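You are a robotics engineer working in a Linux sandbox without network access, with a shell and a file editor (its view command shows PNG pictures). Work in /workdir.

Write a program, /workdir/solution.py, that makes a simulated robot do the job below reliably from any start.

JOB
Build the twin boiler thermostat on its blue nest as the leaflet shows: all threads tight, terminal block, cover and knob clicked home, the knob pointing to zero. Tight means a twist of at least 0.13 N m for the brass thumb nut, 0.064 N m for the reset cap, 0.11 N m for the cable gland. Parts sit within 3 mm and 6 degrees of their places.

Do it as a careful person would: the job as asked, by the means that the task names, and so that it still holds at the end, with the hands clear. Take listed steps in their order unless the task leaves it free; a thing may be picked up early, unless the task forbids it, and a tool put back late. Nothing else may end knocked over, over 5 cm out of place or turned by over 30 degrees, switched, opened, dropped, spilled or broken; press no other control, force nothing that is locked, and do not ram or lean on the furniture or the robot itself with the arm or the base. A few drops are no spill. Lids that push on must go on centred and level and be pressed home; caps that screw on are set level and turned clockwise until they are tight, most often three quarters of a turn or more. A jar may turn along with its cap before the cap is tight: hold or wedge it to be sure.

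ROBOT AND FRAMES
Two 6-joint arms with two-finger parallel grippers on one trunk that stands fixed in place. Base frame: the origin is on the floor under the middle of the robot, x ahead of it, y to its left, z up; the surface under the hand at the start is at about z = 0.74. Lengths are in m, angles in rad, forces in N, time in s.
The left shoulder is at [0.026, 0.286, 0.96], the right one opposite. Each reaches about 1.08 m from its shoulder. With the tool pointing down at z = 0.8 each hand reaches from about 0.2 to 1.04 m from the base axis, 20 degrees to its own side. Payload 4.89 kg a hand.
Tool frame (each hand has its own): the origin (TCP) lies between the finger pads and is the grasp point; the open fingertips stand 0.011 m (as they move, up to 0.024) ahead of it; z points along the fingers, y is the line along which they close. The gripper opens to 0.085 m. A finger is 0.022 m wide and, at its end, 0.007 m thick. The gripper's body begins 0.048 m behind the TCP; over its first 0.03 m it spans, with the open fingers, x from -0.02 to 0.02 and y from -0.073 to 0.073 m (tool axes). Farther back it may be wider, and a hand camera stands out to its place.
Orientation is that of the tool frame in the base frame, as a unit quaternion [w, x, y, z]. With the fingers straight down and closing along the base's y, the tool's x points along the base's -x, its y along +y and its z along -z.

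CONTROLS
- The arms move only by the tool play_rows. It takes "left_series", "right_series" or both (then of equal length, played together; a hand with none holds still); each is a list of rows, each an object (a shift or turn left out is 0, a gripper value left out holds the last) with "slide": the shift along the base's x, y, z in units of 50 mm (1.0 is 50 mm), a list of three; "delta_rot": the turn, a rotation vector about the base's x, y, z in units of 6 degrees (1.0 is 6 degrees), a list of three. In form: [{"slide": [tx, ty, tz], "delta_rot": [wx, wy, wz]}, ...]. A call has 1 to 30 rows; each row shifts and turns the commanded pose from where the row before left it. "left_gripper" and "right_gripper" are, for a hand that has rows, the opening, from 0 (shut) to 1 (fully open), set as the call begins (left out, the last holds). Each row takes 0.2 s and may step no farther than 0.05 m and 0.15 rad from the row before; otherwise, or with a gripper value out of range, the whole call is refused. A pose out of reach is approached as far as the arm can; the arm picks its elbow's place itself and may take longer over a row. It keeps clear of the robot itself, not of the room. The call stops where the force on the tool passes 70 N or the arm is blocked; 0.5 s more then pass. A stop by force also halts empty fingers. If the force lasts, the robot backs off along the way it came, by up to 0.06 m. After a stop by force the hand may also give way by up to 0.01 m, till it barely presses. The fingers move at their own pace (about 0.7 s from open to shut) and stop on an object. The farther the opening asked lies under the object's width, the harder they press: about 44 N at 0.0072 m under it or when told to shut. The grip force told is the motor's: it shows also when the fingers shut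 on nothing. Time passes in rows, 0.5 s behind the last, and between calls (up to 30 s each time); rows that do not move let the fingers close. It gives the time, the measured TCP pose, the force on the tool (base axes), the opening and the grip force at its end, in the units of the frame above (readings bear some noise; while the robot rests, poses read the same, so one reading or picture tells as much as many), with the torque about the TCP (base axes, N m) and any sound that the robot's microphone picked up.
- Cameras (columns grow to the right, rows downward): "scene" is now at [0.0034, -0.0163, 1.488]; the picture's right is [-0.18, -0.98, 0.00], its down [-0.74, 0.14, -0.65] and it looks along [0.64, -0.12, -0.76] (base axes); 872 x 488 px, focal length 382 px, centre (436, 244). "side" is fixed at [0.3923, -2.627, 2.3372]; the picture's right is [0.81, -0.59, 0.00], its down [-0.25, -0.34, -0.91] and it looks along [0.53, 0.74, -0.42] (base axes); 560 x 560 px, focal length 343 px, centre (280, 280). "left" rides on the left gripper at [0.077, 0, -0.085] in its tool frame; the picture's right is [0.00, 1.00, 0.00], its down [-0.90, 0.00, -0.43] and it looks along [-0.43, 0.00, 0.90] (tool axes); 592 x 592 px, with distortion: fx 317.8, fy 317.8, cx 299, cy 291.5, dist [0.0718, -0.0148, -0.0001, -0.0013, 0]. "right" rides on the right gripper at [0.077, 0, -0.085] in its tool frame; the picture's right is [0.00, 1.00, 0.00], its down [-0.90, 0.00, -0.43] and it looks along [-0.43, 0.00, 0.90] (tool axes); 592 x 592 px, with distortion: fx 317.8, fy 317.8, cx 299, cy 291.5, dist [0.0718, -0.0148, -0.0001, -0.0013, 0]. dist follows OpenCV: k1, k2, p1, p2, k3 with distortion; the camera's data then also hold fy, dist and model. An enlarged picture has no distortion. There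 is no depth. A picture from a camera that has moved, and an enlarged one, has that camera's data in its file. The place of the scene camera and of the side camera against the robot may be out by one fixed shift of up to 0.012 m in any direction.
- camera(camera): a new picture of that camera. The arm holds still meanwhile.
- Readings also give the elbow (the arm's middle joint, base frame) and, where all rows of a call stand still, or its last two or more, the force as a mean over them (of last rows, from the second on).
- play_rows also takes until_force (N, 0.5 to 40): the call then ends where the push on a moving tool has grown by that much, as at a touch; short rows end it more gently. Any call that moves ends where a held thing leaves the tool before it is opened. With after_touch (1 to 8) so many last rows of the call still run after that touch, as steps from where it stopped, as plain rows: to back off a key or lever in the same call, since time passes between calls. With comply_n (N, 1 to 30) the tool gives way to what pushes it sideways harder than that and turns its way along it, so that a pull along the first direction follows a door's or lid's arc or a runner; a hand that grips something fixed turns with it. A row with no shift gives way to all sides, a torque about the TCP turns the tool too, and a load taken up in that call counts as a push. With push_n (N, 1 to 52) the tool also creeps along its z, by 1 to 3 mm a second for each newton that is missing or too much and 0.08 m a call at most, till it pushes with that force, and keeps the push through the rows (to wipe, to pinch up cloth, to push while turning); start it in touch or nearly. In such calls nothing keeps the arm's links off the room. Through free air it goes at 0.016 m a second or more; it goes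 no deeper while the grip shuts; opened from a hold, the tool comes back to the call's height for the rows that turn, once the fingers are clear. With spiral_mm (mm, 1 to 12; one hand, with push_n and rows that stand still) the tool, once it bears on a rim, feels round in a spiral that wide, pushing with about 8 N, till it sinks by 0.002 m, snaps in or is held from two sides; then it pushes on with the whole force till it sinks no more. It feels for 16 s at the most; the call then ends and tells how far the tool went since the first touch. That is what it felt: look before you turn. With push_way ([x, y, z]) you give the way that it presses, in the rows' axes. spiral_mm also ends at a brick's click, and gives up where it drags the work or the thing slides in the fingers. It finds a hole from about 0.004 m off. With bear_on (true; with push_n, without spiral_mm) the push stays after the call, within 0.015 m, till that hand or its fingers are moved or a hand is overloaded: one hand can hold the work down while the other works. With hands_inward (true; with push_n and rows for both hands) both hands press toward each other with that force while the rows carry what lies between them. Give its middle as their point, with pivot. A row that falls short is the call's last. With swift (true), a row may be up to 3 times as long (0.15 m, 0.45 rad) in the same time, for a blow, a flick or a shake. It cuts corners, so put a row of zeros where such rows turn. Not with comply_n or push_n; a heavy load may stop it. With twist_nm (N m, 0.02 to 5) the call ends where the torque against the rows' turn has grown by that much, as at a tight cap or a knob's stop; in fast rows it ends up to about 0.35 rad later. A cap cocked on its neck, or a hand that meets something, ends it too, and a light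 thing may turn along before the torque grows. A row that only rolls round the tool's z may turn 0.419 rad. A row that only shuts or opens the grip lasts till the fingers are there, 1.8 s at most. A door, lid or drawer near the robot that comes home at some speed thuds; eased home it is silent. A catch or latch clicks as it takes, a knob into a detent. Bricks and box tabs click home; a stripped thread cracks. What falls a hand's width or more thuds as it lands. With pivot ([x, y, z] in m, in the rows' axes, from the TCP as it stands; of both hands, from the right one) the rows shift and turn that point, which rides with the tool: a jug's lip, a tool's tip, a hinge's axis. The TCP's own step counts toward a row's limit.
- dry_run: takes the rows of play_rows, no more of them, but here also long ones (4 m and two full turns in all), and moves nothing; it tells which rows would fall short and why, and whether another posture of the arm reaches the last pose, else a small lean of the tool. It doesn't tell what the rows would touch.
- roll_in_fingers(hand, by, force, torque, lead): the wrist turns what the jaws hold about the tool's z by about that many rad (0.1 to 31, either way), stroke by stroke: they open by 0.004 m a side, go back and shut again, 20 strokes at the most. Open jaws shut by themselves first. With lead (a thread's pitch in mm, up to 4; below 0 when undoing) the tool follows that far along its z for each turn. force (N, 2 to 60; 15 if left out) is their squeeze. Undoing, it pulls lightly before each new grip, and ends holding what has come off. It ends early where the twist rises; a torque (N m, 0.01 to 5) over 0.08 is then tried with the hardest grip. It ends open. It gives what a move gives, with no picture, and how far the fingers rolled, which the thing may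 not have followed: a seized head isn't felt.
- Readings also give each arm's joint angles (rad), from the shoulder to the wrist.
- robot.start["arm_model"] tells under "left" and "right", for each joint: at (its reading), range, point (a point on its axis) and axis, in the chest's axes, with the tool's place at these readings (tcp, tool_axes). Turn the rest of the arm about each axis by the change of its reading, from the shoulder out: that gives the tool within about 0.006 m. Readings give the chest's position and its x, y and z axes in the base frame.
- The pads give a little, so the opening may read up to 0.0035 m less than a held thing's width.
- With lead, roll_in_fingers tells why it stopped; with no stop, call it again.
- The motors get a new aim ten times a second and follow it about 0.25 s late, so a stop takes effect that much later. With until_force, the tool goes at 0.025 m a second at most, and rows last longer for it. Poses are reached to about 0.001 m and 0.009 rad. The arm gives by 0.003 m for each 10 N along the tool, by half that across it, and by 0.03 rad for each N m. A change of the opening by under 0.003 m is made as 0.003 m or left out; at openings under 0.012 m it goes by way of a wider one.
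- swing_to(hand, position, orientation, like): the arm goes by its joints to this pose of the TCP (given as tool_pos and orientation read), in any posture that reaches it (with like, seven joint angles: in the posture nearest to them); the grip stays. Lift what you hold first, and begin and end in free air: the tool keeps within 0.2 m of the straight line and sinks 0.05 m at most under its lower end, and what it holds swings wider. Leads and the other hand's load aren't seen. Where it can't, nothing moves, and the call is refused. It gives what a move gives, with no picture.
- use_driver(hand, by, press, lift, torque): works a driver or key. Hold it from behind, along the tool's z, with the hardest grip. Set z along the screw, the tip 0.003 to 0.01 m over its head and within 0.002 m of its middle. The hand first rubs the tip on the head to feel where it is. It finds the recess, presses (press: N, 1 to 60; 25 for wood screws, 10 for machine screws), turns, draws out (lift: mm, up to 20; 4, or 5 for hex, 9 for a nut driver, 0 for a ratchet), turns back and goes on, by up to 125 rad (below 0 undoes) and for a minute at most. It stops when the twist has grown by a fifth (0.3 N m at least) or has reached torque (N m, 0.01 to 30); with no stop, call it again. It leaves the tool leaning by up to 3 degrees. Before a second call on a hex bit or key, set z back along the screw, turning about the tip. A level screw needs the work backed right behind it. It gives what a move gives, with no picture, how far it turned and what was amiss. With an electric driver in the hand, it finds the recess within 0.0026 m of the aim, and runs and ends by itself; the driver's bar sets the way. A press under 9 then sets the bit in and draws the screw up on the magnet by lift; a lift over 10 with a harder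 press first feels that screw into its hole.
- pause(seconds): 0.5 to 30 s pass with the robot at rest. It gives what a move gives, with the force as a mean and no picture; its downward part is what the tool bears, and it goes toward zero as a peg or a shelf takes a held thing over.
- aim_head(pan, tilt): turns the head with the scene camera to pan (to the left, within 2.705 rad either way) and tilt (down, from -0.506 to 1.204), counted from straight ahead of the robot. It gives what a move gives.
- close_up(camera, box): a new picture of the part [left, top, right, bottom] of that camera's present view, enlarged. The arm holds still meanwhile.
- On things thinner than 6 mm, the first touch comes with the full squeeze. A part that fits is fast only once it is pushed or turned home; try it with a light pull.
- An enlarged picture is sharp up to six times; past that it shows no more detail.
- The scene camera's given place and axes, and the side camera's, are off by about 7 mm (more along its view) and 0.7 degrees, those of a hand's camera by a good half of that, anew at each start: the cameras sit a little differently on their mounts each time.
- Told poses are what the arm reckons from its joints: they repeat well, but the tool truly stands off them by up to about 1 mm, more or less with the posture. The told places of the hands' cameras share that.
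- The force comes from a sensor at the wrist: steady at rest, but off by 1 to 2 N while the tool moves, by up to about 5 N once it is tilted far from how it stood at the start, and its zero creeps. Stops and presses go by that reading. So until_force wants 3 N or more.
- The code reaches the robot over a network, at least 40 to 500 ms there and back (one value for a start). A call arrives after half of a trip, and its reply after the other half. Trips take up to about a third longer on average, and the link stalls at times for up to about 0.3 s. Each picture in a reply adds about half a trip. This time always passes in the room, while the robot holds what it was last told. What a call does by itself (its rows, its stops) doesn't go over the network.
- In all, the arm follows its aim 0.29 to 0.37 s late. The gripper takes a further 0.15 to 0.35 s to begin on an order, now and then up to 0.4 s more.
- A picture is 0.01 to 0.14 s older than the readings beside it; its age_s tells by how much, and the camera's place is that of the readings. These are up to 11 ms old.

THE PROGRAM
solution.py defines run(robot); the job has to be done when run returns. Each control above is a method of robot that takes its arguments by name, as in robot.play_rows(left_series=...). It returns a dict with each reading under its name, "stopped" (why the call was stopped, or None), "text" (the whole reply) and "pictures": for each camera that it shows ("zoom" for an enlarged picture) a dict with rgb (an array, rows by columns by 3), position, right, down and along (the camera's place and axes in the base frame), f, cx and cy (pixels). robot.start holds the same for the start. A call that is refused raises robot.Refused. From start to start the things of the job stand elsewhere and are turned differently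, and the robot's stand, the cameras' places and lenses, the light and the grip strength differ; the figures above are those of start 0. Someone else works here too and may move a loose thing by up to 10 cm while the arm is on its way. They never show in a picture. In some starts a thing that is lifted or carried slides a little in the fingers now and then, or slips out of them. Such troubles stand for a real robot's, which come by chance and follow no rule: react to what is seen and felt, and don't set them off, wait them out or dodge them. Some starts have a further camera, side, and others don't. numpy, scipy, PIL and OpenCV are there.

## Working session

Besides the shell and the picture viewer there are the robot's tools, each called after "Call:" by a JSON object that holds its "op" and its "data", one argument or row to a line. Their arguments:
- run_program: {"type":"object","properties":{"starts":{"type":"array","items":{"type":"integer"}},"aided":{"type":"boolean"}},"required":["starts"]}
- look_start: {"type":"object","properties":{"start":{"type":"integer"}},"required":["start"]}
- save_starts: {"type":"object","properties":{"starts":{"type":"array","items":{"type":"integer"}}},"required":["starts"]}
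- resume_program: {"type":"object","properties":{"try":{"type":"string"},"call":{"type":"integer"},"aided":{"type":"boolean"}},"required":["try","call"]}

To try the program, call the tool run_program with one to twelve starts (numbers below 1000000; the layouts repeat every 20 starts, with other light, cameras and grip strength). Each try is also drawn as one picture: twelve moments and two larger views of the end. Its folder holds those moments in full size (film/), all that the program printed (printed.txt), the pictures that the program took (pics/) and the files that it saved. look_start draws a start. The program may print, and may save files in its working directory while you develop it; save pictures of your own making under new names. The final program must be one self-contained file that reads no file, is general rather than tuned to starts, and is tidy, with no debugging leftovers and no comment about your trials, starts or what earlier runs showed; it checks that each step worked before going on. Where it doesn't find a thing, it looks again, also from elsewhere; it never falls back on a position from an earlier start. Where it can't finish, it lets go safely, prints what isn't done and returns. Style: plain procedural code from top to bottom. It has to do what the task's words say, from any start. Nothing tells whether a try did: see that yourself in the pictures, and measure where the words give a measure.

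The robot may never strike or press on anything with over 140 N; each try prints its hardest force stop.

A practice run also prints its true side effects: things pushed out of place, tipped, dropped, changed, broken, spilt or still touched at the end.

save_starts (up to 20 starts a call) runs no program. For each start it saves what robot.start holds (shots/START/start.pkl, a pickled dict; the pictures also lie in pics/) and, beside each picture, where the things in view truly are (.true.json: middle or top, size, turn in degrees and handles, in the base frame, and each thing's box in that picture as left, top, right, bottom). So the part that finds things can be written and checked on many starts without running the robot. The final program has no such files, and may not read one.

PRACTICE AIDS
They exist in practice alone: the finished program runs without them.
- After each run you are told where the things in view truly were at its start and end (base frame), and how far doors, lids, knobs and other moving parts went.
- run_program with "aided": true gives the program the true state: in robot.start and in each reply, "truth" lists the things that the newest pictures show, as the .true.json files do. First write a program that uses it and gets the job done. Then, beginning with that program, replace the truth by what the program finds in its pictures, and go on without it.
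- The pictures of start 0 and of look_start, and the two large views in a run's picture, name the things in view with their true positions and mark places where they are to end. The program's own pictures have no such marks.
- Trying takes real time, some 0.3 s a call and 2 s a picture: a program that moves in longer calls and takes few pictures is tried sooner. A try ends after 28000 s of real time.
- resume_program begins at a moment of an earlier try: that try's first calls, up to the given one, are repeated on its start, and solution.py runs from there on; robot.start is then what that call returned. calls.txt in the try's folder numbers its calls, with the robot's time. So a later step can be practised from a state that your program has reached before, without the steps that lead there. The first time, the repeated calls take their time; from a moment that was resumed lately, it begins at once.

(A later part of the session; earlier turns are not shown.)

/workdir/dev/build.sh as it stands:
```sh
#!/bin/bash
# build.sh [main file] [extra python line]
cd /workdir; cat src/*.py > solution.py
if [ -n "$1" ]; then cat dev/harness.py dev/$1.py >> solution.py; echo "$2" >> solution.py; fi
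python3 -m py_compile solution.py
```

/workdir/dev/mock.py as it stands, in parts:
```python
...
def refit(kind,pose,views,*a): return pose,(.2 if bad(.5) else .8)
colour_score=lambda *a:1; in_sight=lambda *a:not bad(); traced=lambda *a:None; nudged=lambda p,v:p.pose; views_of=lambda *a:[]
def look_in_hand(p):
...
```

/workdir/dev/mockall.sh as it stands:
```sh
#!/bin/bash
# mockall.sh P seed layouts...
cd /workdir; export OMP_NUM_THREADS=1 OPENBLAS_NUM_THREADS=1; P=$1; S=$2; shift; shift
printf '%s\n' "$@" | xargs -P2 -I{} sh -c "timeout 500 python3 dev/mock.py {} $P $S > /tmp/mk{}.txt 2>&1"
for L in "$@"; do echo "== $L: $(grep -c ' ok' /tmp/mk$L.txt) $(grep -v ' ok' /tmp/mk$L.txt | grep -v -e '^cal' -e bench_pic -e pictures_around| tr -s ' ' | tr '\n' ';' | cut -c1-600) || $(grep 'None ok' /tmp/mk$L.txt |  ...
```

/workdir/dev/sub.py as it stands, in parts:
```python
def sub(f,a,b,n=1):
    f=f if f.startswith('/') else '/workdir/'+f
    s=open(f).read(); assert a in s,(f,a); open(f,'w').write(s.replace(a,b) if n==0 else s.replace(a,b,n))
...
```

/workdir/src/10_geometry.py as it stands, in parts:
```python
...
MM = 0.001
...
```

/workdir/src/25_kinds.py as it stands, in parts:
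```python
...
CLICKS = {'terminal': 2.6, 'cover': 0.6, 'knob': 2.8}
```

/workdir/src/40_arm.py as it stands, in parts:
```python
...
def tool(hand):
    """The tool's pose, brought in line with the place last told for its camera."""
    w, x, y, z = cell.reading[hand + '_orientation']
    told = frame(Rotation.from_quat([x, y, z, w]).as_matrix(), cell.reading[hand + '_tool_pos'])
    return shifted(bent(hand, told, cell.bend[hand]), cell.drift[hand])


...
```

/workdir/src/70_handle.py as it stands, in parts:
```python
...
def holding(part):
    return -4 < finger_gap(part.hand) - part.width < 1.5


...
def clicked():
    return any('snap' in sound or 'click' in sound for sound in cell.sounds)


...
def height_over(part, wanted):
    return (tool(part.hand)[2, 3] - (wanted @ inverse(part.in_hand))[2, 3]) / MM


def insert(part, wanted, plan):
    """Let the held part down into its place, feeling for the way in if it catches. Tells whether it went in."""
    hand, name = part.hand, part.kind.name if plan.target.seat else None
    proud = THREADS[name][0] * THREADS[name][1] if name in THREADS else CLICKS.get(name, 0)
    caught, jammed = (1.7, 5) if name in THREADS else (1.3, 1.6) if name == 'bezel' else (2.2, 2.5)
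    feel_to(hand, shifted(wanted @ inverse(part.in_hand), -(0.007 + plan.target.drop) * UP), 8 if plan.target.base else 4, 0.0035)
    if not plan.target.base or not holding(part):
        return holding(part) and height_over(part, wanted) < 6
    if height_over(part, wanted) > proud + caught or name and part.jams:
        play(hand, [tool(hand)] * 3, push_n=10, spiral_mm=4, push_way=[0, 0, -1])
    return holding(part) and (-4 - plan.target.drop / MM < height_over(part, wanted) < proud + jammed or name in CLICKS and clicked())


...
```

```bash
cd /workdir; cat src/65_look.py; cat src/25_kinds.py
```

```text
# ---------------------------------------------------------------- keeping track of the parts

OUTLOOKS = {0: [(x, 20) for x in (-400, -150, 100, 350)], 90: [(x, -40) for x in (330, 0, -350)],
            180: [(x, 20) for x in (-400, -150, 100, 350)]}


def new_part(kind):
    """last: where it was, while its pose is unknown. shunned: grasps that failed. touched: when it was last handled."""
    return SimpleNamespace(kind=kind, pose=None, last=None, seated=False, tumbled=False, shunned=[], pushed=np.zeros(3),
                           misses=0, stuck=0, slides=0, jams=0, presses=0, touched=0.0)


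def loose_parts():
    return [part for part in cell.parts if part.pose is not None and not part.seated]


def lose(part):
    """Give up on where a part was thought to be."""
    part.last, part.pose = part.pose, None
    part.misses += 1


def refit(kind, pose, views, reach, spread, others=()):
    """As fit_pose, but a round part keeps its roll."""
    new, score = fit_pose(kind.model, pose, views, reach, spread, others)
    return (frame(aligning(pose[:3, 2], new[:3, 2]) @ pose[:3, :3], new[:3, 3]) if kind.round else new), score


def settled(kind, pose, others):
    """The pose set exactly on one of the part's sides if it lies that way on the bench, and whether that is a flat face."""
    model, now = kind.model, pose[2, :3]
    side = nearest_side(kind, pose)
    up = np.append(side[0] * unit(now[:2]), side[2]) if kind.round else side
    leeway = min(0.1, 1.2 * MM / model.radius) * (1 + 1.5 * (gap_to(model, pose, others) > 2 * MM))
    if apply(pose, model.corners)[:, 2].min() > cell.table + 1.8 * MM or angle(up, now) > leeway:
        return pose, False
    middle = apply(pose, model.middle)
    pose = on_bench(model, pose[:3, :3] @ aligning(up, now), np.append(middle[:2], cell.table))
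    return pose, np.abs(side[2] if kind.round else side).max() > 0.9999


def fitted(part, pose, views, reach):
    """How well the pictures bear out that a part lies about like this, and its pose as refined on them."""
    kind, others = part.kind, obstacles(part)
    pose, flat = settled(kind, pose, others)
    height, tilt = 0.0001 if flat or base_of(part) else 0.001, 0.002 if flat else 0.04
    pose, score = refit(kind, pose, views, reach, [0.003, 0.003, height, tilt, tilt, 0.08], others)
    likely = (score > 0.6 or colour_score(kind, pose, views, others) > 0.15) and not known_already(kind, pose, others)
    return score * likely, pose


def nudged(part, views):
    """The pose that suits the pictures best, of those that a part has after it was pushed or has rolled a little."""
    model, middle = part.kind.model, frame(pos=apply(part.pose, part.kind.model.middle))
    step, views = np.clip(model.radius / 12, MM, 2 * MM), [unexplained(view, obstacles(part)) for view in views]
    poses = [middle @ at(yaw=k * 1.5 * step / model.radius) @ inverse(middle) @ part.pose for k in range(-10, 11)]
    return ranked(model, poses, views, step, square_of_shifts(0.02, step))[0]


def best_alike(kind, pose, views, others):
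    """Of the poses in which a part has this same outline, the one whose details the pictures bear out best."""
    poses = [flipped(kind, pose, np.radians(flip)) for flip in ALIKE.get(kind.name, ())]
    poses = sorted(poses, key=lambda other: -evidence(kind.model, other, views, others))[:3]
    poses = [refit(kind, other, views, 1.4 * MM, [0.002, 0.002, 0.0003, 0.01, 0.01, 0.03], others)[0] for other in poses]
    return max([pose, *poses], key=lambda other: evidence(kind.model, other, views, others) + 6 * (other is pose))


def relocate(part, views, reach, least, roam=False):
    """Fit a part to new pictures where it was last seen; with roam, also flipped or a little way off. Tells whether it is there."""
    kind, (best, pose) = part.kind, fitted(part, part.pose, views, reach)
    flips = [*kind.flips[1:] * (not kind.round), *[UPSIDE_DOWN] * (part.tumbled and kind.name not in (*REVERSIBLE, *ALIKE))]
    guesses = [flipped(kind, part.pose, flip) for flip in flips if flip.any()] if roam else []
    for guess in guesses + ([nudged(part, views)] if roam and best < 0.62 else []):
        score, other = fitted(part, guess, views, reach)
        if score - 0.07 > best:
            best, pose = score - 0.07, other
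    other = best_alike(kind, pose, views, obstacles(part)) if roam and best > 0.25 else pose
    if other is not pose:
        best, pose = fitted(part, other, views, 1.4 * MM)
    if best > least:
        part.pose = pose
    return best > least


def in_sight(part, view):
    """Whether a fair share of a part shows in this picture, past the things around it."""
    shown, whole = (len(sampled_skin(view, part.kind.model, part.pose, others)[0]) for others in (obstacles(part), []))
    return shown > 0.3 * whole


def outlook(hand, target, distance, heading, slant=32):
    """A viewpoint onto target, with the heading against the nest's x; angles in degrees."""
    heading = np.arctan2(cell.nest[1, 0], cell.nest[0, 0]) + np.radians(heading)
    return good_viewpoint(hand, target, distance, heading, np.radians(slant))


def nearest_hands(place):
    return sorted(SIDE, key=lambda hand: np.linalg.norm(place - arm_base(hand)) - 0.15 * (hand == cell.working))


def bench_pictures():
    """Pictures of the whole bench from three directions, new ones each time, and closer ones of the nest."""
    views, swing, cell.looks = [], (0, 35, -35, 18, -18)[cell.looks % 5], cell.looks + 1
    for hand, (heading, places) in product(SIDE, OUTLOOKS.items()):
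        for x, y in places:
            poses = {other: outlook(other, (cell.nest @ at(x + swing, y))[:3, 3], 0.385, heading + swing) for other in SIDE}
            able = [other for other in list(SIDE)[::1 if x < 0 else -1] if poses[other] is not None]
            if able[:1] == [hand] and travel(hand, poses[hand], FULL_GAP):
                views += [hand_picture(hand, column, 206, 158) for column in (158, 434)]
        for model, place in (cell.fixtures['nest'], cell.fixtures['rack']):
            pose = outlook(hand, apply(place, model.middle), 0.27, heading + swing, 35)
            if pose is not None and travel(hand, pose, FULL_GAP):
                views.append(picture_of(hand, apply(place, model.corners), 0.015))
                break
    return views


def pictures_around(place, radius):
    """Pictures of a part of the bench from three or four directions, new ones each time."""
    views, headings, cell.looks = [], [37 * cell.looks + turned for turned in (0, 90, 180, 270)], cell.looks + 1
    for hand in nearest_hands(place):
        poses = {heading: outlook(hand, place, 0.19 + 0.9 * radius, heading, 32 + 12 * (heading // 90 % 2))
                 for heading in headings if len(views) < 3}
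        poses = [(posture(hand, pose[None])[0][0, 5], heading, pose) for heading, pose in poses.items() if pose is not None]
        for _, heading, pose in sorted(poses, key=lambda entry: entry[0]):
            if travel(hand, pose, FULL_GAP):
                views.append(picture_of(hand, [place], 1.1 * radius))
                headings.remove(heading)
    return views


def take_stock(views, low, high, wanted=None):
    """Check the loose parts that these pictures show well, and search a part of the bench for the missing ones."""
    for part in loose_parts():
        model, others = part.kind.model, obstacles(part)
        near = [view for view in views_of(model, part.pose, views)
                if len(sampled_skin(view, model, part.pose, others)[0]) > 0.2 * min(len(model.skin), 1000)]
        if len(near) > 1 and not relocate(part, near, 3 * MM, 0.33):
            lose(part)
    for part in 2 * cell.parts:
        if part.pose is None and part is not wanted:
            fit = search(part.kind, views, low, high, obstacles())
            if fit:
                part.pose, part.last = fit.pose, None


def likely_poses(part):
    """Where a lost part may well be: in one of its holders, in the seat that is next, or where it was last."""
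    name, seat = STEPS[sum(other.seated for other in cell.parts)]
    return [cell.fixtures[holder][1] @ place for holder, place in part.kind.holders] \
        + [cell.nest @ ON_NEST @ seat] * (name == part.kind.name) + [part.last] * (part.last is not None)


def look_closer(part, views):
    """Make sure of the pose of a part that was found again, with pictures of its own if it lies on other things."""
    kind, others = part.kind, obstacles(part)
    if apply(part.pose, kind.model.corners)[:, 2].min() > cell.table + 0.02:
        views = pictures_around(apply(part.pose, kind.model.middle), max(kind.model.radius, 0.05))
        fit = judged(kind, part.pose, views, others, 5 * MM)
        part.pose = fit.pose if fit.score and fit.edges > 0.33 else part.pose
    part.pose = settled(kind, best_alike(kind, part.pose, views_of(kind.model, part.pose, views, 4), others), others)[0]


def look_for(part):
    """Look again for a part, however it lies: around where it was last, then over the whole bench."""
    kind, fits = part.kind, []
    for doubt, radius in zip((0, 0.04, 0.08), (0.13, 0.24, None) if part.last is not None and part.misses < 4 else (None,)):
        if radius:
            middle = apply(inverse(cell.nest) @ part.last, kind.model.middle)[:2]
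            views = pictures_around(apply(cell.nest, [*middle, 0.07 if np.all(np.abs(middle) < (0.14, 0.08)) else 0.02]), radius)
            low, high = np.maximum(middle - radius, WHOLE_BENCH[0]), np.minimum(middle + radius, WHOLE_BENCH[1])
        else:
            views, (low, high) = bench_pictures(), WHOLE_BENCH
        take_stock(views, low, high, part)
        for pose in likely_poses(part):
            fit = len(views_of(kind.model, pose, views)) > 1 and judged(kind, pose, views, obstacles(), 4 * MM, np.inf)
            fits += [(fit.score - doubt, fit, views)] if fit and fit.score and fit.edges > 0.42 else []
        for anyhow in (False, True):
            if not any(fit.edges > 0.62 for _, fit, _ in fits) or part.tumbled:
                fit = search(kind, views, low, high, obstacles(), anyhow)
                fits += [(fit.score - doubt - (0.05 if part.tumbled else 0.12) * anyhow, fit, views)] if fit else []
        if any(fit.edges > 0.47 or fit.score > 0.75 for _, fit, _ in fits):
            break
    part.last = None
    if fits:
        _, fit, views = max(fits, key=lambda entry: entry[0])
        part.pose = fit.pose
        look_closer(part, views)


def sight_nest():
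    """Find the nest roughly with the head's camera, then with a hand's. Gives the head's picture, or None."""
    for pan in (None, 0, 0.5, -0.5):
        if pan is not None:
            travel('left', park_pose('left'))
            order('aim_head', pan=pan, tilt=0.85)
            order('camera', camera='scene')
        scene = make_view(cell.reading['pictures']['scene'], 'scene')
        nest = find_nest(scene)
        if nest is None:
            continue
        set_nest(nest)
        for hand, heading in product(nearest_hands(nest[:3, 3]), (90, 45, 135)):
            pose = outlook(hand, nest[:3, 3], 0.45, heading)
            seen = find_nest(hand_picture(hand, 296, 200, 200)) if pose is not None and travel(hand, pose, FULL_GAP) else None
            if seen is not None and angle(seen[:3, 0], nest[:3, 0]) < 0.3 and np.linalg.norm((seen - nest)[:3, 3]) < 0.08:
                set_nest(seen)
                return scene
    return None


def survey_bench():
    """Find the nest, calibrate the hands' cameras on it, and find the leaflet and the parts. Tells whether that worked."""
    scene, views = sight_nest(), []
    if scene is None:
        return False
    for _ in range(3):
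        views += bench_pictures()
        nests, bends, scores = zip(*[calibrate(hand, [view for view in views if view.camera == hand]) for hand in SIDE])
        if min(scores) > 0.35:
            break
    else:
        return False
    mean = (nests[0] + nests[1]) / 2
    set_nest(frame(turn(UP * np.arctan2(mean[1, 0], mean[0, 0])), (*mean[:2, 3], cell.table)))
    for hand, seen, bend in zip(SIDE, nests, bends):
        cell.bend[hand], cell.offset[hand] = bend, cell.nest[:3, 3] - seen[:3, 3]
        cell.drift[hand] = cell.drift[hand] + cell.offset[hand]
        own = [view for view in views if view.camera == hand]
        for view in own:
            view.told = shifted(view.told, cell.offset[hand])
        balance(hand, own)
    cell.walls = [(LEAFLET, find_leaflet([*views, scene])), (BACK_PANEL, cell.nest)]
    cell.parts = [new_part(kind) for kind in KINDS.values() for name, _ in STEPS if name == kind.name]
    take_stock(views, *WHOLE_BENCH)
    return True


# ---------------------------------------------------------------- what is known about each kind of part


def tilted(degrees):
    """The direction, in a round part's frame, that points up when it leans by so much."""
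    return np.sin(np.radians(degrees)), 0, np.cos(np.radians(degrees))


def pinch(width, x0, x1, z0, z1, aims=(0,), place=np.eye(4), makeshift=False):
    """Two faces that the pads can press on, across the y of place; aims are places along its x.
    A makeshift one only serves to get a part out of an awkward place."""
    x, z = np.meshgrid(np.linspace(x0, x1, int((x1 - x0) / 2) + 1), np.linspace(z0, z1, int(z1 - z0) + 2))
    return SimpleNamespace(width=width, patch=np.column_stack([x.ravel(), 0 * x.ravel(), z.ravel()]), aims=aims, place=place,
                           makeshift=makeshift)


def flatwise(z0, z1, x0, x1, y0, y1, aims=(0,)):
    """A makeshift pinch on a part's top and bottom faces."""
    return pinch(z1 - z0, x0, x1, y0, y1, aims, frame(turn([-np.pi / 2, 0, 0]), (0, 0, (z0 + z1) / 2 * MM)), True)


def kind_of(name, model, turns, mark, pinches, rests=((0, 0, 1),), lean=0.0, flips=(), stands=((0, 0, 1),), holders=(), body=None):
    """turns: in how many ways it is the same about its z.
    mark: colour, size and places of what gives it away in a picture. body: the same, for when that is hidden.
    rests, lean: how it is likely to lie. flips: turns that look much alike. stands, holders: where it can be put down."""
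    marks = [(colour, size * MM, np.array(points) * MM) for colour, size, *points in filter(None, (mark, body))]
    return SimpleNamespace(name=name, model=model, round=turns == ROUND, marks=marks,
                           turns=np.array([at(yaw=2 * np.pi * i / turns) for i in range(turns)]), pinches=pinches, grasps=None,
                           rests=unit(rests), lean=lean, flips=np.radians([(0, 0, 0), *flips]), stands=unit(stands), holders=holders,
                           sides=resting_sides(model))


ROUND, END_FOR_END = 24, [(0, 0, 180)]
ACROSS, UPRIGHT_OR_SIDE = at(yaw=np.pi / 2), [(0, 0, 1), (1, 0, 0)]
OVER_THE_RIM = [frame(turn([side * np.pi / 2, 0, 0]), (0, 0, 35.6 * MM)) for side in (-1, 1)]
KINDS = {kind.name: kind for kind in (
    kind_of('terminal', TERMINAL, 2, ('blue', 14, (0, 0, 8)),
            [pinch(40, -7, 7, 1, 14.6), pinch(16, -19, 19, 1, 14.6, (0, -14, 14), ACROSS), flatwise(0, 16.2, -4, 4, -18, 18)],
            stands=UPRIGHT_OR_SIDE),
    kind_of('cap', CAP, ROUND, ('red', 16, (0, 0, 8)), [pinch(20.8, 0, 0, 0, 15), flatwise(0, 15.4, -7, 7, -7, 7)], stands=UPRIGHT_OR_SIDE),
    kind_of('blade', BLADE, 2, ('copper', 14, (0, 0, 3)),
            [pinch(17, -22, 22, 0, 8.2, (0, -12, 12)), pinch(44, -8, 8, 0, 8.2, place=ACROSS), flatwise(0, 8.2, -22, 22, -8.5, 8.5)],
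            stands=[(0, 0, 1), (0, 1, 0)]),
    kind_of('pin', PIN, ROUND, ('red', 9, (0, 0, 16)),
            [pinch(11.6, 0, 0, 13.1, 20.8), pinch(4.9, 0, 0, 2, 12, makeshift=True), flatwise(0, 20.8, 0, 0, -0.5, 0.5)],
            stands=[tilted(74), tilted(90)], holders=[('pin cups', at(0, y, 11.9)) for y in (-25, 25)]),
    kind_of('spring', SPRING, ROUND, ('green', 8, (0, 0, 7)), [pinch(9.6, 0, 0, 0, 13.3), flatwise(0, 13.3, -3.4, 3.4, -3.4, 3.4)],
            holders=[('spring pegs', at(x, 0, 2.8)) for x in (-25, 25)]),
    kind_of('nut', NUT, ROUND, ('brass', 14, (0, 0, 5)), [pinch(19.7, 0, 0, 1.5, 10.2), flatwise(0, 10.5, -6.5, 6.5, -6.5, 6.5)],
            stands=UPRIGHT_OR_SIDE),
    kind_of('chassis', CHASSIS, 1, ('brass', 5, (48, 0, 60)),
            [pinch(42.2, -20, -4, 4, 19.5, [-12]), pinch(58, -80, 80, 0, 4, (0, -45, 45), makeshift=True),
             *[pinch(7.7, 0, 0, 25, 54, place=at(x) @ ACROSS, makeshift=True) for x in POSTS],
             *[pinch(22.2, 0, 0, 4, 19.5, place=at(-12, y) @ ACROSS, makeshift=True) for y in (-18, 18)]],
            lean=0.3, flips=END_FOR_END, body=('steel', 30, (-50, 0, 2), (0, 0, 2), (50, 0, 2))),
    kind_of('bridge', BRIDGE, 1, ('red', 6, (24, 0, 19)),
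            [pinch(31.2, -40, 40, 0, 8.3, (0, -15, 15, -30, 30)), pinch(31.2, -70, 70, 0, 2.2, (-55, 55, -70, 70), makeshift=True),
             pinch(5.8, 0, 0, 10, 34, place=at(-24) @ ACROSS, makeshift=True), pinch(53.7, 0, 0, 10, 27, place=ACROSS, makeshift=True),
             flatwise(0, 8.3, -40, 40, -15.6, 15.6), flatwise(0, 2.2, -70, 70, -15.6, 15.6, (-58, 58))],
            lean=0.6, flips=END_FOR_END, body=('steel', 20, (-40, 0, 1), (0, 0, 1), (40, 0, 1))),
    kind_of('cover', COVER, 1, ('grey', 45, (-40, 0, 36), (0, 0, 36), (40, 0, 36)),
            [pinch(58, -88, 88, 0, 71, (0, -30, 30, -55, 55)), *[pinch(71.2, -88, 88, 16, 29, (0, -30, 30), place) for place in OVER_THE_RIM]],
            rests=[(0, 1, 0), (0, -1, 0), (0, 0, 1)], flips=[(0, 0, 180), (180, 0, 0), (0, 180, 0)],
            stands=[(0, 0, 1), (1, 0, 0), (-1, 0, 0), (0, 1, 0), (0, -1, 0)]),
    kind_of('deck', DECK, 1, ('cream', 25, (0, 0, 7)),
            [pinch(48, -22, 22, 0, 10, (0, -10, 10)), pinch(44, -24, 24, 0, 10, (0, -10, 10), ACROSS), flatwise(0, 10, -22, 22, -24, 24)],
            lean=0.4, flips=END_FOR_END, stands=[(0, 0, 1), (0, 1, 0), (0, -1, 0)]),
    kind_of('sensor', SENSOR, ROUND, ('copper', 5, (0, 0, 10), (0, 0, 21), (0, 0, 32)),
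            [pinch(36, 0, 0, 66.5, 72.6), pinch(6.5, 0, 0, 18, 39, makeshift=True)],
            rests=[tilted(77)], lean=1.5, stands=[tilted(76.5)], holders=[('rack', at(x, 0, 6.5)) for x in (-35, 35)],
            body=('steel', 25, (0, 0, 70))),
    kind_of('gland', GLAND, ROUND, ('white', 18, (0, 0, 17)), [pinch(22.8, 0, 0, 14, 24.3), flatwise(0, 29.1, -3, 3, -3, 3)],
            rests=[tilted(91)], lean=0.7, flips=[(0, 0, 20), (0, 0, 40)], stands=[tilted(91), (0, 0, 1)],
            holders=[('gland ring', at(0, 0, 4.7))]),
    kind_of('knob', KNOB, 1, ('dark', 22, (0, 0, 10)),
            [*[pinch(28.3, 0, 0, 0, 20.5, place=at(yaw=yaw)) for yaw in (0, -0.6, 0.6)], flatwise(0, 21.2, -10, 10, -10, 10),
             *[pinch(29, 0, 0, 0, 20.5, place=at(yaw=yaw), makeshift=True) for yaw in (-1.2, 1.2)]],
            stands=[(0, 0, 1), (1, 0, 0), (-1, 0, 0)]),
    kind_of('bezel', BEZEL, ROUND, (None, 10, (0, 0, 4)), [pinch(44, 0, 0, 0, 7.2), flatwise(0, 7.2, -15, 15, -15, 15)],
            body=('steel', 12, (0, 19, 4), (19, 0, 4), (-19, 0, 4))))}
REVERSIBLE = ('spring', 'bezel')

# Turns (degrees) that leave a part's outline as it is, so that only its details tell them apart.
ALIKE = {'terminal': [(0, roll, 0) for roll in (90, 180, 270)], 'blade': [(180, 0, 0)], 'nut': [(180, 0, 0)], 'cap': [(180, 0, 0)],
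         'knob': [way for yaw in range(0, 360, 5) for way in ((0, 0, yaw), turn(UP * np.radians(yaw / 2)) @ (180, 0, 0))]}

# The leaflet's steps: the kind of part and its seat in the frame of the chassis, which lies on the nest's towers.
ON_NEST = at(0, 0, 72)
STEPS = [('chassis', at()),
         *[('sensor', at(x, 0, -58.5)) for x in SWITCHES],
         *[('deck', at(x, 0, 19.5)) for x in SWITCHES],
         *[('pin', at(x, 0, 17.3)) for x in SWITCHES],
         *[('blade', at(x, 0, 38)) for x in SWITCHES],
         *[('spring', at(x + 16, 0, 39.5)) for x in SWITCHES],
         ('terminal', at(71, 0, 4)),
         ('bridge', at(-12, 0, 54.2)),
         *[('nut', at(x, 0, 57.8)) for x in POSTS],
         ('cover', at(0, 0, 4)),
         ('gland', at(65, 0, 71.3)),
         ('cap', at(12, 0, 75.2)),
         ('bezel', at(-36, 0, 75.2)),
         ('knob', at(-36, 0, 77.6, np.pi))]

# Threads: turns, pitch (mm) and the twist that counts as tight (N m). Clicks: how high (mm) the part stands before it is pressed.
THREADS = {'nut': (6, 0.8, 0.13), 'gland': (3, 1.2, 0.11), 'cap': (3, 1.0, 0.064)}
CLICKS = {'terminal': 2.6, 'cover': 0.6, 'knob': 2.8}
```

```bash
cd /workdir; cat dev/harness.py | head -150; grep -h "insert" runs/023_start7[2-8]/printed.txt | head -8
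```

```text
# ================================================================ DEV HARNESS
import os, sys, pickle, time, glob
sys.path.insert(0,'/workdir/dev')
np.set_printoptions(precision=2,suppress=True,linewidth=170)
_src=open('/workdir/dev/env.py').read(); exec(_src[_src.index('def overlay'):_src.index('def rectify')])
H=SimpleNamespace(cmd={},n=0,t=0,log=open('log.txt','w'),pic=0,start=int(os.getcwd().split('start')[-1].split('_')[0]),t0=time.time(),last=None)
os.makedirs('ov',exist_ok=True); os.makedirs('vw',exist_ok=True)
_print=print
def print(*a,**k):
    _print(*a,**k); _print(*a,file=H.log,flush=True)
def log(*a): _print(*a,file=H.log,flush=True)
_order=order
def order(name,**a):
    hh=a.get('hand') or a.get('camera') or ('left' if 'left_series' in a else 'right')
    raw=lambda:frame(Rotation.from_quat(np.roll(cell.reading[hh+'_orientation'],-1)).as_matrix(),cell.reading[hh+'_tool_pos'])
    if hh in SIDE and hh not in H.cmd: H.cmd[hh]=raw()
    r=_order(name,**a); err=''
    if hh in SIDE:
        for row in a.get(hh+'_series',[]): H.cmd[hh]=frame(turn(np.radians(6*np.array(row.get('delta_rot',[0,0,0.]))))@H.cmd[hh][:3,:3],H.cmd[hh][:3,3]+.05*np.array(row.get('slide',[0,0,0.])))
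        err=f"e{(raw()-H.cmd[hh])[:3,3]*1000}{np.degrees(rotvec(raw()[:3,:3]@H.cmd[hh][:3,:3].T))}"
        if r['stopped'] or 'push_n' in a or name=='roll_in_fingers' or np.linalg.norm((raw()-H.cmd[hh])[:3,3])>.005: H.cmd[hh]=raw(); err+='!'
        if name=='close_up': log('      pic',err)
    H.n+=1; H.t=r.get('t',H.t); H.last=r
    if name!='close_up':
        h=a.get('hand') or ('left' if 'left_series' in a else 'right')
        rest={k:(len(v) if k.endswith('series') else round(v,3) if isinstance(v,float) else v) for k,v in a.items()}
        extra={k:v for k,v in r.items() if not k.startswith(('left','right','chest','head','pictures','text','truth')) and k!='t' and v}
        p=apply(inverse(cell.nest),tool(h)[:3,3])*1000 if cell.nest is not None else 0
        log(f"    #{H.n} {H.t:.1f} {name} {rest} -> {p} F{np.array(r[h+'_ft_force']).round(1)} Tz{r[h+'_wrist_torque'][2]:.3f} gap{finger_gap(h):.1f} g{r[h+'_gripper_force']:.0f} {err}",{k:str(v)[:90] for k,v in extra.items()} or '')
        if name!='play_rows' or 'push_n' in a or 'twist_nm' in a or 'ound' in r['text'] or ('!' in err and not r['stopped']): log('       |',' / '.join(l for l in r['text'].split('\n') if not l.startswith(('left_','right_','chest','head','t:','truth')))[:700])
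    return r
MODELS={id(k.model):n for n,k in KINDS.items()}; MODELS.update({id(m):n for n,(m,_) in FIXTURES.items()})
def delta(new,old,model):
    d=(apply(new,model.middle)-apply(old,model.middle))*1000; return f"d{d} r{np.degrees(rotvec(new[:3,:3]@old[:3,:3].T))}"
def snap(tag,view,items,others=()):
    im=overlay(view,items,None,420,others,k=1,rad=9); cv2.putText(im,f'{H.n} {tag}',(3,14),0,.5,(0,255,255),1,cv2.LINE_AA)
    H.pic+=1; cv2.imwrite(f'ov/{H.n:04d}_{H.pic:04d}_{tag.split()[0]}.jpg',im,[cv2.IMWRITE_JPEG_QUALITY,85])
def dump(tag,**kw):
    def enc(x):
        if isinstance(x,SimpleNamespace) and hasattr(x,'rgb'):
            return dict(view=1,png=cv2.imencode('.jpg',x.rgb[...,::-1],[cv2.IMWRITE_JPEG_QUALITY,97,cv2.IMWRITE_JPEG_SAMPLING_FACTOR,cv2.IMWRITE_JPEG_SAMPLING_FACTOR_444])[1],f=x.f,centre=x.centre,told=x.told,camera=x.camera,blockers=enc(x.blockers),tool=getattr(x,'tool',None),gap=finger_gap(x.camera) if x.camera in SIDE else 0)
        if isinstance(x,SimpleNamespace) and hasattr(x,'slabs'): return ('model',MODELS.get(id(x),'leaflet' if x is LEAFLET else 'panel' if x is BACK_PANEL else 'room' if x is LEAFLET_ROOM else 'gripper'))
        if isinstance(x,(list,tuple)): return [enc(y) for y in x]
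        return x
    pickle.dump(dict({k:enc(v) for k,v in kw.items()},mount=dict(MOUNT_ERROR),cream=dict(CREAM),nest=cell.nest),open(f'vw/{H.n:04d}_{H.pic:04d}_{tag}.pkl','wb'))
def where(kind,pose):
    q=inverse(cell.nest)@pose; return f"{(apply(q,kind.model.middle)*1000).round(0)} up{q[2,:3].round(2)}"
def stamp(): return f"[{H.n} t{H.t:.0f} r{time.time()-H.t0:.0f}]"
def wrap():
    def deco(g):
        name=g.__name__[2:]; f=globals()[name]
        def w(*a,**k): return g(f,*a,**k)
        globals()[name]=w
    return deco
def caller(k=3): return sys._getframe(k).f_code.co_name
def parts_state(): return [{**{k:v for k,v in vars(p).items() if k!='trace'},'kind':p.kind.name} for p in cell.parts]
H.quiet=False
@wrap()
def w_refit(f,kind,pose,views,reach,spread,others=()):
    new,s=f(kind,pose,views,reach,spread,others); ride=views[-1].told is CAMERA_MOUNT
    log(f"      fit {kind.name}{' in hand' if ride else ''} v{len(views)} {delta(new,pose,kind.model)} s{s:.2f}"+(f" at {apply(new,kind.model.middle)*1000}" if ride else ''))
    if not H.quiet:
        snap(f"{kind.name}{' hand' if ride else ''} {s:.2f}",views[-1],[(kind.model,new)],others); dump(kind.name,views=views,pose=pose,new=new,others=others,ride=ride)
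    return new,s
@wrap()
def w_fit_group(f,things,pivot,views,reach,spread,others=()):
    m,s=f(things,pivot,views,reach,spread,others)
    if caller()!='fit_pose':
        log(f"      group v{len(views)} d{(apply(m,pivot[:3,3])-pivot[:3,3])*1000} r{np.degrees(rotvec(m[:3,:3]))} s{s:.2f}")
        snap(f'group {s:.2f}',views[-1],[(a,m@b) for a,b in things]); dump('group',views=views,things=things,pivot=pivot,motion=m)
    elif caller(4)=='look_in_hand': H.scores.append(s)
    return m,s
@wrap()
def w_picture_in_hand(f,part):
    H.view=f(part); return H.view
@wrap()
def w_look_in_hand(f,part):
    H.scores=[]; old,trace=part.in_hand,part.trace; H.view=None; s=f(part); pads=at(z=fingertip(part.width)-3); sh=(part.in_hand@inverse(old)@pads-pads)[:3,3]/MM
    msg=f"      in hand {part.kind.name} {s} scores {np.array(H.scores)} pads{sh} r{np.degrees(rotvec(part.in_hand[:3,:3]@old[:3,:3].T))} n{len(trace.points)}{'' if trace is not part.kind.model else ' MODEL'} gap{finger_gap(part.hand):.1f}"
    (print if not s or old is not part.in_hand else log)(msg)
    if H.view is not None: snap(f'trace {part.kind.name} {s}',H.view,[(trace,part.in_hand)]); dump('trace',views=[H.view],kind=part.kind.name,old=old,new=part.in_hand,width=part.width)
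    return s
@wrap()
def w_plan_push(f,part,things):
    m=f(part,things); print(' ',stamp(),'PUSH',part.kind.name,where(part.kind,part.pose),m and (m.hand,m.start[:3,2].round(2),(cell.nest[:3,:3].T@m.shift*1000).round())); return m
@wrap()
def w_travel(f,hand,goal,gap=None):
    n=H.n; r=f(hand,goal,gap)
    if not r: print('      travel failed',hand,caller(3),H.n-n,'calls',H.last and H.n>n and (H.last['stopped'] or H.last['text'][:160]))
    return r
@wrap()
def w_plan_move(f,part,goals,things):
    t=time.time(); m=f(part,goals,things)
    tl=lambda T:f"{np.degrees(np.arccos(min(1,-T[2,2]))):.0f}"
    if m is None: print(' ',stamp(),'NO PLAN',part.kind.name,where(part.kind,part.pose),f'{time.time()-t:.0f}s'); dump('noplan',parts=parts_state(),leaflet=cell.walls[0][1],index=[p is part for p in cell.parts].index(True))
    else: print(f"  {stamp()} {part.kind.name} {where(part.kind,part.pose)} {m.hand} w{m.width:.0f} z{apply(inverse(part.pose)@m.take,[0,0,fingertip(m.width)*MM])[2]*1000:.1f} {tl(m.take)}>{tl(m.wanted@inverse(part.pose)@m.take)} way{m.way[2]:.1f} to {'SEAT' if m.target.seat else m.target.base or where(part.kind,m.target.pose)} {time.time()-t:.0f}s")
    return m
@wrap()
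def w_take(f,part,plan):
    r=f(part,plan)
    if not r: print('   ',stamp(),'TAKE FAILED',part.kind.name,'lost' if part.pose is None else 'held' if cell.held else 'replan')
    return r
@wrap()
def w_put(f,part,plan):
    r=f(part,plan)
    if not r: print('   ',stamp(),'PUT FAILED',part.kind.name,'lost' if part.pose is None else 'held' if cell.held else 'down')
    return r
@wrap()
def w_height_over(f,part,wanted):
    h=f(part,wanted); H.heights.append(round(h,2)); return h
@wrap()
def w_insert(f,part,wanted,plan):
    H.heights=[]; n=H.n; r=f(part,wanted,plan); off=(tool(part.hand)@part.in_hand-wanted)[:2,3]*1000
    (log if r and H.n-n<2 and not plan.target.seat else print)(f"      insert {part.kind.name} {r} h{list(dict.fromkeys(map(float,H.heights)))} off{off} calls{H.n-n}"); return r
@wrap()
def w_tighten(f,part,place,least):
    n=H.n; r=f(part,place,least); print(f"      tighten {part.kind.name} {r:.3f} calls{H.n-n}"); return r
@wrap()
def w_spin(f,hand,by,rest=0,**k):
    r=f(hand,by,rest,**k)
    if 'twist_nm' in k: H.turned=getattr(H,'turned',0)+r
    return r
@wrap()
def w_screw_down(f,part):
    H.turned=0; r=f(part); print(f"      screw {part.kind.name} {r} turned {H.turned:.2f}"); return r
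@wrap()
def w_stayed(f,part,wanted,exactly):
    r=f(part,wanted,exactly); (log if r else print)(f"      stayed {part.kind.name} {r}",delta(part.pose,wanted,part.kind.model) if r else '',[s for s in cell.sounds if s]); return r
@wrap()
def w_search(f,kind,views,low,high,known,anyhow=False):
    t=time.time(); r=f(kind,views,low,high,known,anyhow)
    (log if r and not H.surveyed and r.edges>.5 else print)(f"      search {kind.name}{' anyhow' if anyhow else ''} {time.time()-t:.0f}s",f"e{r.edges:.2f} c{r.colours:.2f} {where(kind,r.pose)}" if r else None)
    if r:
        m=kind.model; v=max(views_of(m,r.pose,views),key=lambda v:len(sampled_skin(v,m,r.pose,known)[0])/len(m.skin)+share_in_view(v,m,r.pose))
        H.pic+=1; cv2.imwrite(f'ov/{H.n:04d}_{H.pic:04d}_search.jpg',overlay(v,[(m,r.pose)],1.3,420,known,rad=9),[cv2.IMWRITE_JPEG_QUALITY,85])
    return r
H.surveyed=False
@wrap()
def w_take_stock(f,views,low,high,wanted=None):
    dump('stock',views=views,low=low,high=high,parts=parts_state(),leaflet=cell.walls[0][1],wanted=wanted and wanted.kind.name,offset=dict(cell.offset))
    before=[p.pose for p in cell.parts]; H.quiet=True; f(views,low,high,wanted); H.quiet=False
    for p,b in zip(cell.parts,before):
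        if b is not None and (p.pose is None or apart(p.kind,p.pose,b)>2*MM): print('      stock:',p.kind.name,'was',where(p.kind,b),'now',p.pose is not None and where(p.kind,p.pose))
@wrap()
def w_look_for(f,part):
    print('   ',stamp(),'LOOK FOR',part.kind.name,part.last is not None and where(part.kind,part.last),'tumbled'*part.tumbled); f(part)
    print('   ',stamp(),'->',part.pose is not None and where(part.kind,part.pose))
@wrap()
def w_set_aside(f,part):
      insert chassis True h[0.16] off[0.09 0.26] calls1
      insert sensor True h[-0.17] off[-0.46 -0.4 ] calls1
      insert sensor True h[-0.15] off[ 0.07 -0.6 ] calls1
      insert deck True h[0.22] off[-0.07 -0.31] calls1
      insert deck True h[0.67] off[-0.23 -0.54] calls1
      insert pin True h[0.28] off[0.42 0.26] calls1
      insert pin True h[0.09] off[0.41 0.08] calls1
      insert blade True h[-0.0] off[0.37 0.12] calls1
```

```bash
cd /workdir; sed -n 150,260p dev/harness.py; grep -h "insert" runs/01[5-9]*/printed.txt runs/023*/printed.txt | grep -v "calls1$" | head -70
```

```text
def w_set_aside(f,part):
    print('   ',stamp(),'SET ASIDE',part.kind.name,f'gap{finger_gap(part.hand):.1f}'); f(part)
@wrap()
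def w_press_on(f,part,place):
    print('   ',stamp(),'PRESS ON',part.kind.name); f(part,place)
@wrap()
def w_calibrate(f,hand,views):
    r=f(hand,views); print('calibrate',hand,len(views),f'{r[2]:.2f}',np.degrees(r[1]),MOUNT_ERROR[hand][:3,3]*1000,np.degrees(rotvec(MOUNT_ERROR[hand][:3,:3]))); return r
@wrap()
def w_next_move(f,parts,seat):
    checkpoint()
    if H.t>H.limit or os.path.exists('/workdir/STOP'): raise SystemExit('time guard')
    return f(parts,seat)
H.limit=2600
def checkpoint():
    st={k:v for k,v in vars(cell).items() if k not in('robot','parts','walls','fixtures','reading')}
    st['parts']=parts_state(); st['leaflet']=cell.walls[0][1]
    os.makedirs('/workdir/keep/ck',exist_ok=True); pickle.dump((st,dict(MOUNT_ERROR),dict(CREAM),H.n),open(f'/workdir/keep/ck/{H.start}_{H.t:.2f}.pkl','wb'))
    log(f'CHECKPOINT call {H.n} t {H.t:.2f}')
def restore(robot):
    H.t=robot.start['t']
    if H.t==0: return False
    f=min(glob.glob(f'/workdir/keep/ck/{H.start}_*.pkl'),key=lambda f:abs(float(f.split('_')[-1][:-4])-H.t)); print('restore',f,H.t)
    st,m,c,H.n=pickle.load(open(f,'rb')); MOUNT_ERROR.update(m); CREAM.update(c); lf=st.pop('leaflet'); parts=st.pop('parts'); vars(cell).update(st); set_nest(cell.nest)
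    cell.walls=[(LEAFLET,lf),(BACK_PANEL,cell.nest)]; cell.parts=[SimpleNamespace(**{**vars(new_part(None)),**p,'kind':KINDS[p['kind']]}) for p in parts]
    return True
def rss():
    import resource; return resource.getrusage(resource.RUSAGE_SELF).ru_maxrss//1024
@wrap()
def w_survey_bench(f):
    r=restore(cell.robot) or f(); H.skip=sum(p.seated for p in cell.parts); H.surveyed=True
    print(stamp(),'surveyed',r,'missing',[p.kind.name for p in cell.parts if p.pose is None],'rss',rss(),'nest',cell.nest[:3,3],np.degrees(rotvec(cell.nest[:3,:3]))[2].round(1)); return r
@wrap()
def w_build_in(f,kind,seat):
    if H.skip: H.skip-=1; return True
    for _ in range(2):
        try: return f(kind,seat)
        except Exception:
            import traceback; print('EXCEPTION',traceback.format_exc())
            if cell.held is not None: set_aside(cell.held)
    return False
@wrap()
def w_run(f,robot):
    try: f(robot)
    except SystemExit as e: print('ABORT',e)
    print(stamp(),'end rss',rss())
# ---- practice drops
import random
H.chaos={}; H.doom=None; H.rng=random.Random(H.start); H.only=None
_take2=take
def take(part,plan):
    p=H.chaos.get(H.start,0); H.doom=None
    if isinstance(p,dict): p=p.get(part.kind.name,0)
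    if H.rng.random()<p*0.4**getattr(part,'doomed',0): H.doom=H.rng.randrange(3,34)
    return _take2(part,plan)
@wrap()
def w_play(f,hand,poses,gap=None,**options):
    p=cell.held
    if p is not None and H.doom is not None and not options and gap is None and sys._getframe(2).f_code.co_name in('withdraw','travel'):
        poses=list(poses); H.doom-=len(poses)
        if H.doom<0:
            k=len(poses)+H.doom; H.doom=None; p.doomed=getattr(p,'doomed',0)+1
            if k>0 and not f(hand,poses[:k]): return False
            print('   ',stamp(),'PRACTICE DROP',p.kind.name,where(p.kind,tool(hand)@p.in_hand))
            f(hand,[tool(hand)],p.width+7); f(hand,[tool(hand)],0); return False
    return f(hand,poses,gap,**options)
      insert sensor False h[62.75, 56.24] off[1.17 0.87] calls2
      insert sensor False h[55.74, 46.34] off[0.61 1.41] calls2
      insert sensor True h[-0.72, -0.53] off[-0.14  1.24] calls2
      insert sensor True h[-0.51, -0.31] off[-0.46 -0.53] calls2
      insert deck True h[12.57, -0.23] off[-0.55  0.17] calls2
      insert pin False h[13.69] off[ 3.35 -0.57] calls2
      insert pin True h[-0.97, -0.77] off[-1.   -0.57] calls2
      insert pin True h[-1.01, -1.41] off[-1.93 -2.17] calls2
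      insert bezel True h[1.45, 0.65] off[-0.77 -0.81] calls2
      insert deck True h[12.41, 0.21] off[-0.09 -0.25] calls2
      insert pin True h[10.83, -0.18] off[ 1.93 -0.18] calls2
      insert bridge True h[6.94, -0.15] off[-0.47  0.12] calls2
      insert blade True h[12.42, 0.42] off[ 0.95 -1.41] calls2
      insert pin True h[10.89, 0.89] off[-7.59 -2.87] calls2
      insert pin True h[13.05, 0.64] off[0.18 2.18] calls2
```

```bash
cd /workdir; export OMP_NUM_THREADS=1 OPENBLAS_NUM_THREADS=1; python3 - <<'E'
import sys; sys.path.insert(0,'dev')
from sub import *
sub('src/70_handle.py',"""    return holding(part) and (-4 - plan.target.drop / MM < height_over(part, wanted) < proud + jammed or name in CLICKS and clicked())
""","""    in_line = np.linalg.norm((tool(hand) @ part.in_hand - wanted)[:2, 3]) < 5 * MM
    low_enough = -4 - plan.target.drop / MM < height_over(part, wanted) < proud + jammed
    return holding(part) and (in_line and low_enough or name in CLICKS and clicked())
""")
sub('dev/mock.py',"colour_score=lambda *a:1;","best_alike=lambda k,p,*a:p; colour_score=lambda *a:1;")
E
cat dev/sub.py; dev/build.sh; dev/mockall.sh 0.03 1 7 12 14 18
```

```text
def sub(f,a,b,n=1):
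    f=f if f.startswith('/') else '/workdir/'+f
    s=open(f).read(); assert a in s,(f,a); open(f,'w').write(s.replace(a,b) if n==0 else s.replace(a,b,n))
def between(f,a,b,new):
    """replace from the start of a up to (not including) b; b=None: to the end"""
    f=f if f.startswith('/') else '/workdir/'+f
    s=open(f).read(); i=s.index(a); j=len(s) if b is None else s.index(b,i+1); open(f,'w').write(s[:i]+new+s[j:])
== 7: 28  move_away sensor ; dump /tmp/noplan7_51.pkl;[334 t472 r24] bridge right -> nest TAKE FAILED; DROP; set_aside nut ; look_for nut ;[401 t585 r27] nut right -> nest TAKE FAILED; look_for nut ; set_aside nut ;[546 t833 r45] cover right -> None TAKE FAILED; look_for cover ;The thermostat is built.;rss 170; || cover cover cover  [725 t1106 r76] knob right -> nest ok
== 12: 27 [329 t456 r31] bridge right -> nest TAKE FAILED; look_for nut ;The thermostat is built.;rss 170; || sensor cover cover gland  [683 t1016 r67] knob right -> nest ok
== 14: 27  dump /tmp/noplan14_278.pkl; look_for blade ; press_on cover ;The thermostat is built.;rss 170; || sensor pin cover cover  [671 t994 r60] knob right -> nest ok
== 18: 26 [343 t495 r35] terminal right -> nest TAKE FAILED; look_for terminal ;The thermostat is built.;rss 170; || sensor terminal terminal  [643 t970 r59] knob right -> nest ok
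```

```bash
cd /workdir; rm -rf keep/src024; cp -r src keep/src024; dev/build.sh none; df -h /workdir | tail -1; du -sh runs keep
```

```text
/dev/vda        252G  9.8G   72G  13% /
7.9G	runs
340M	keep
```

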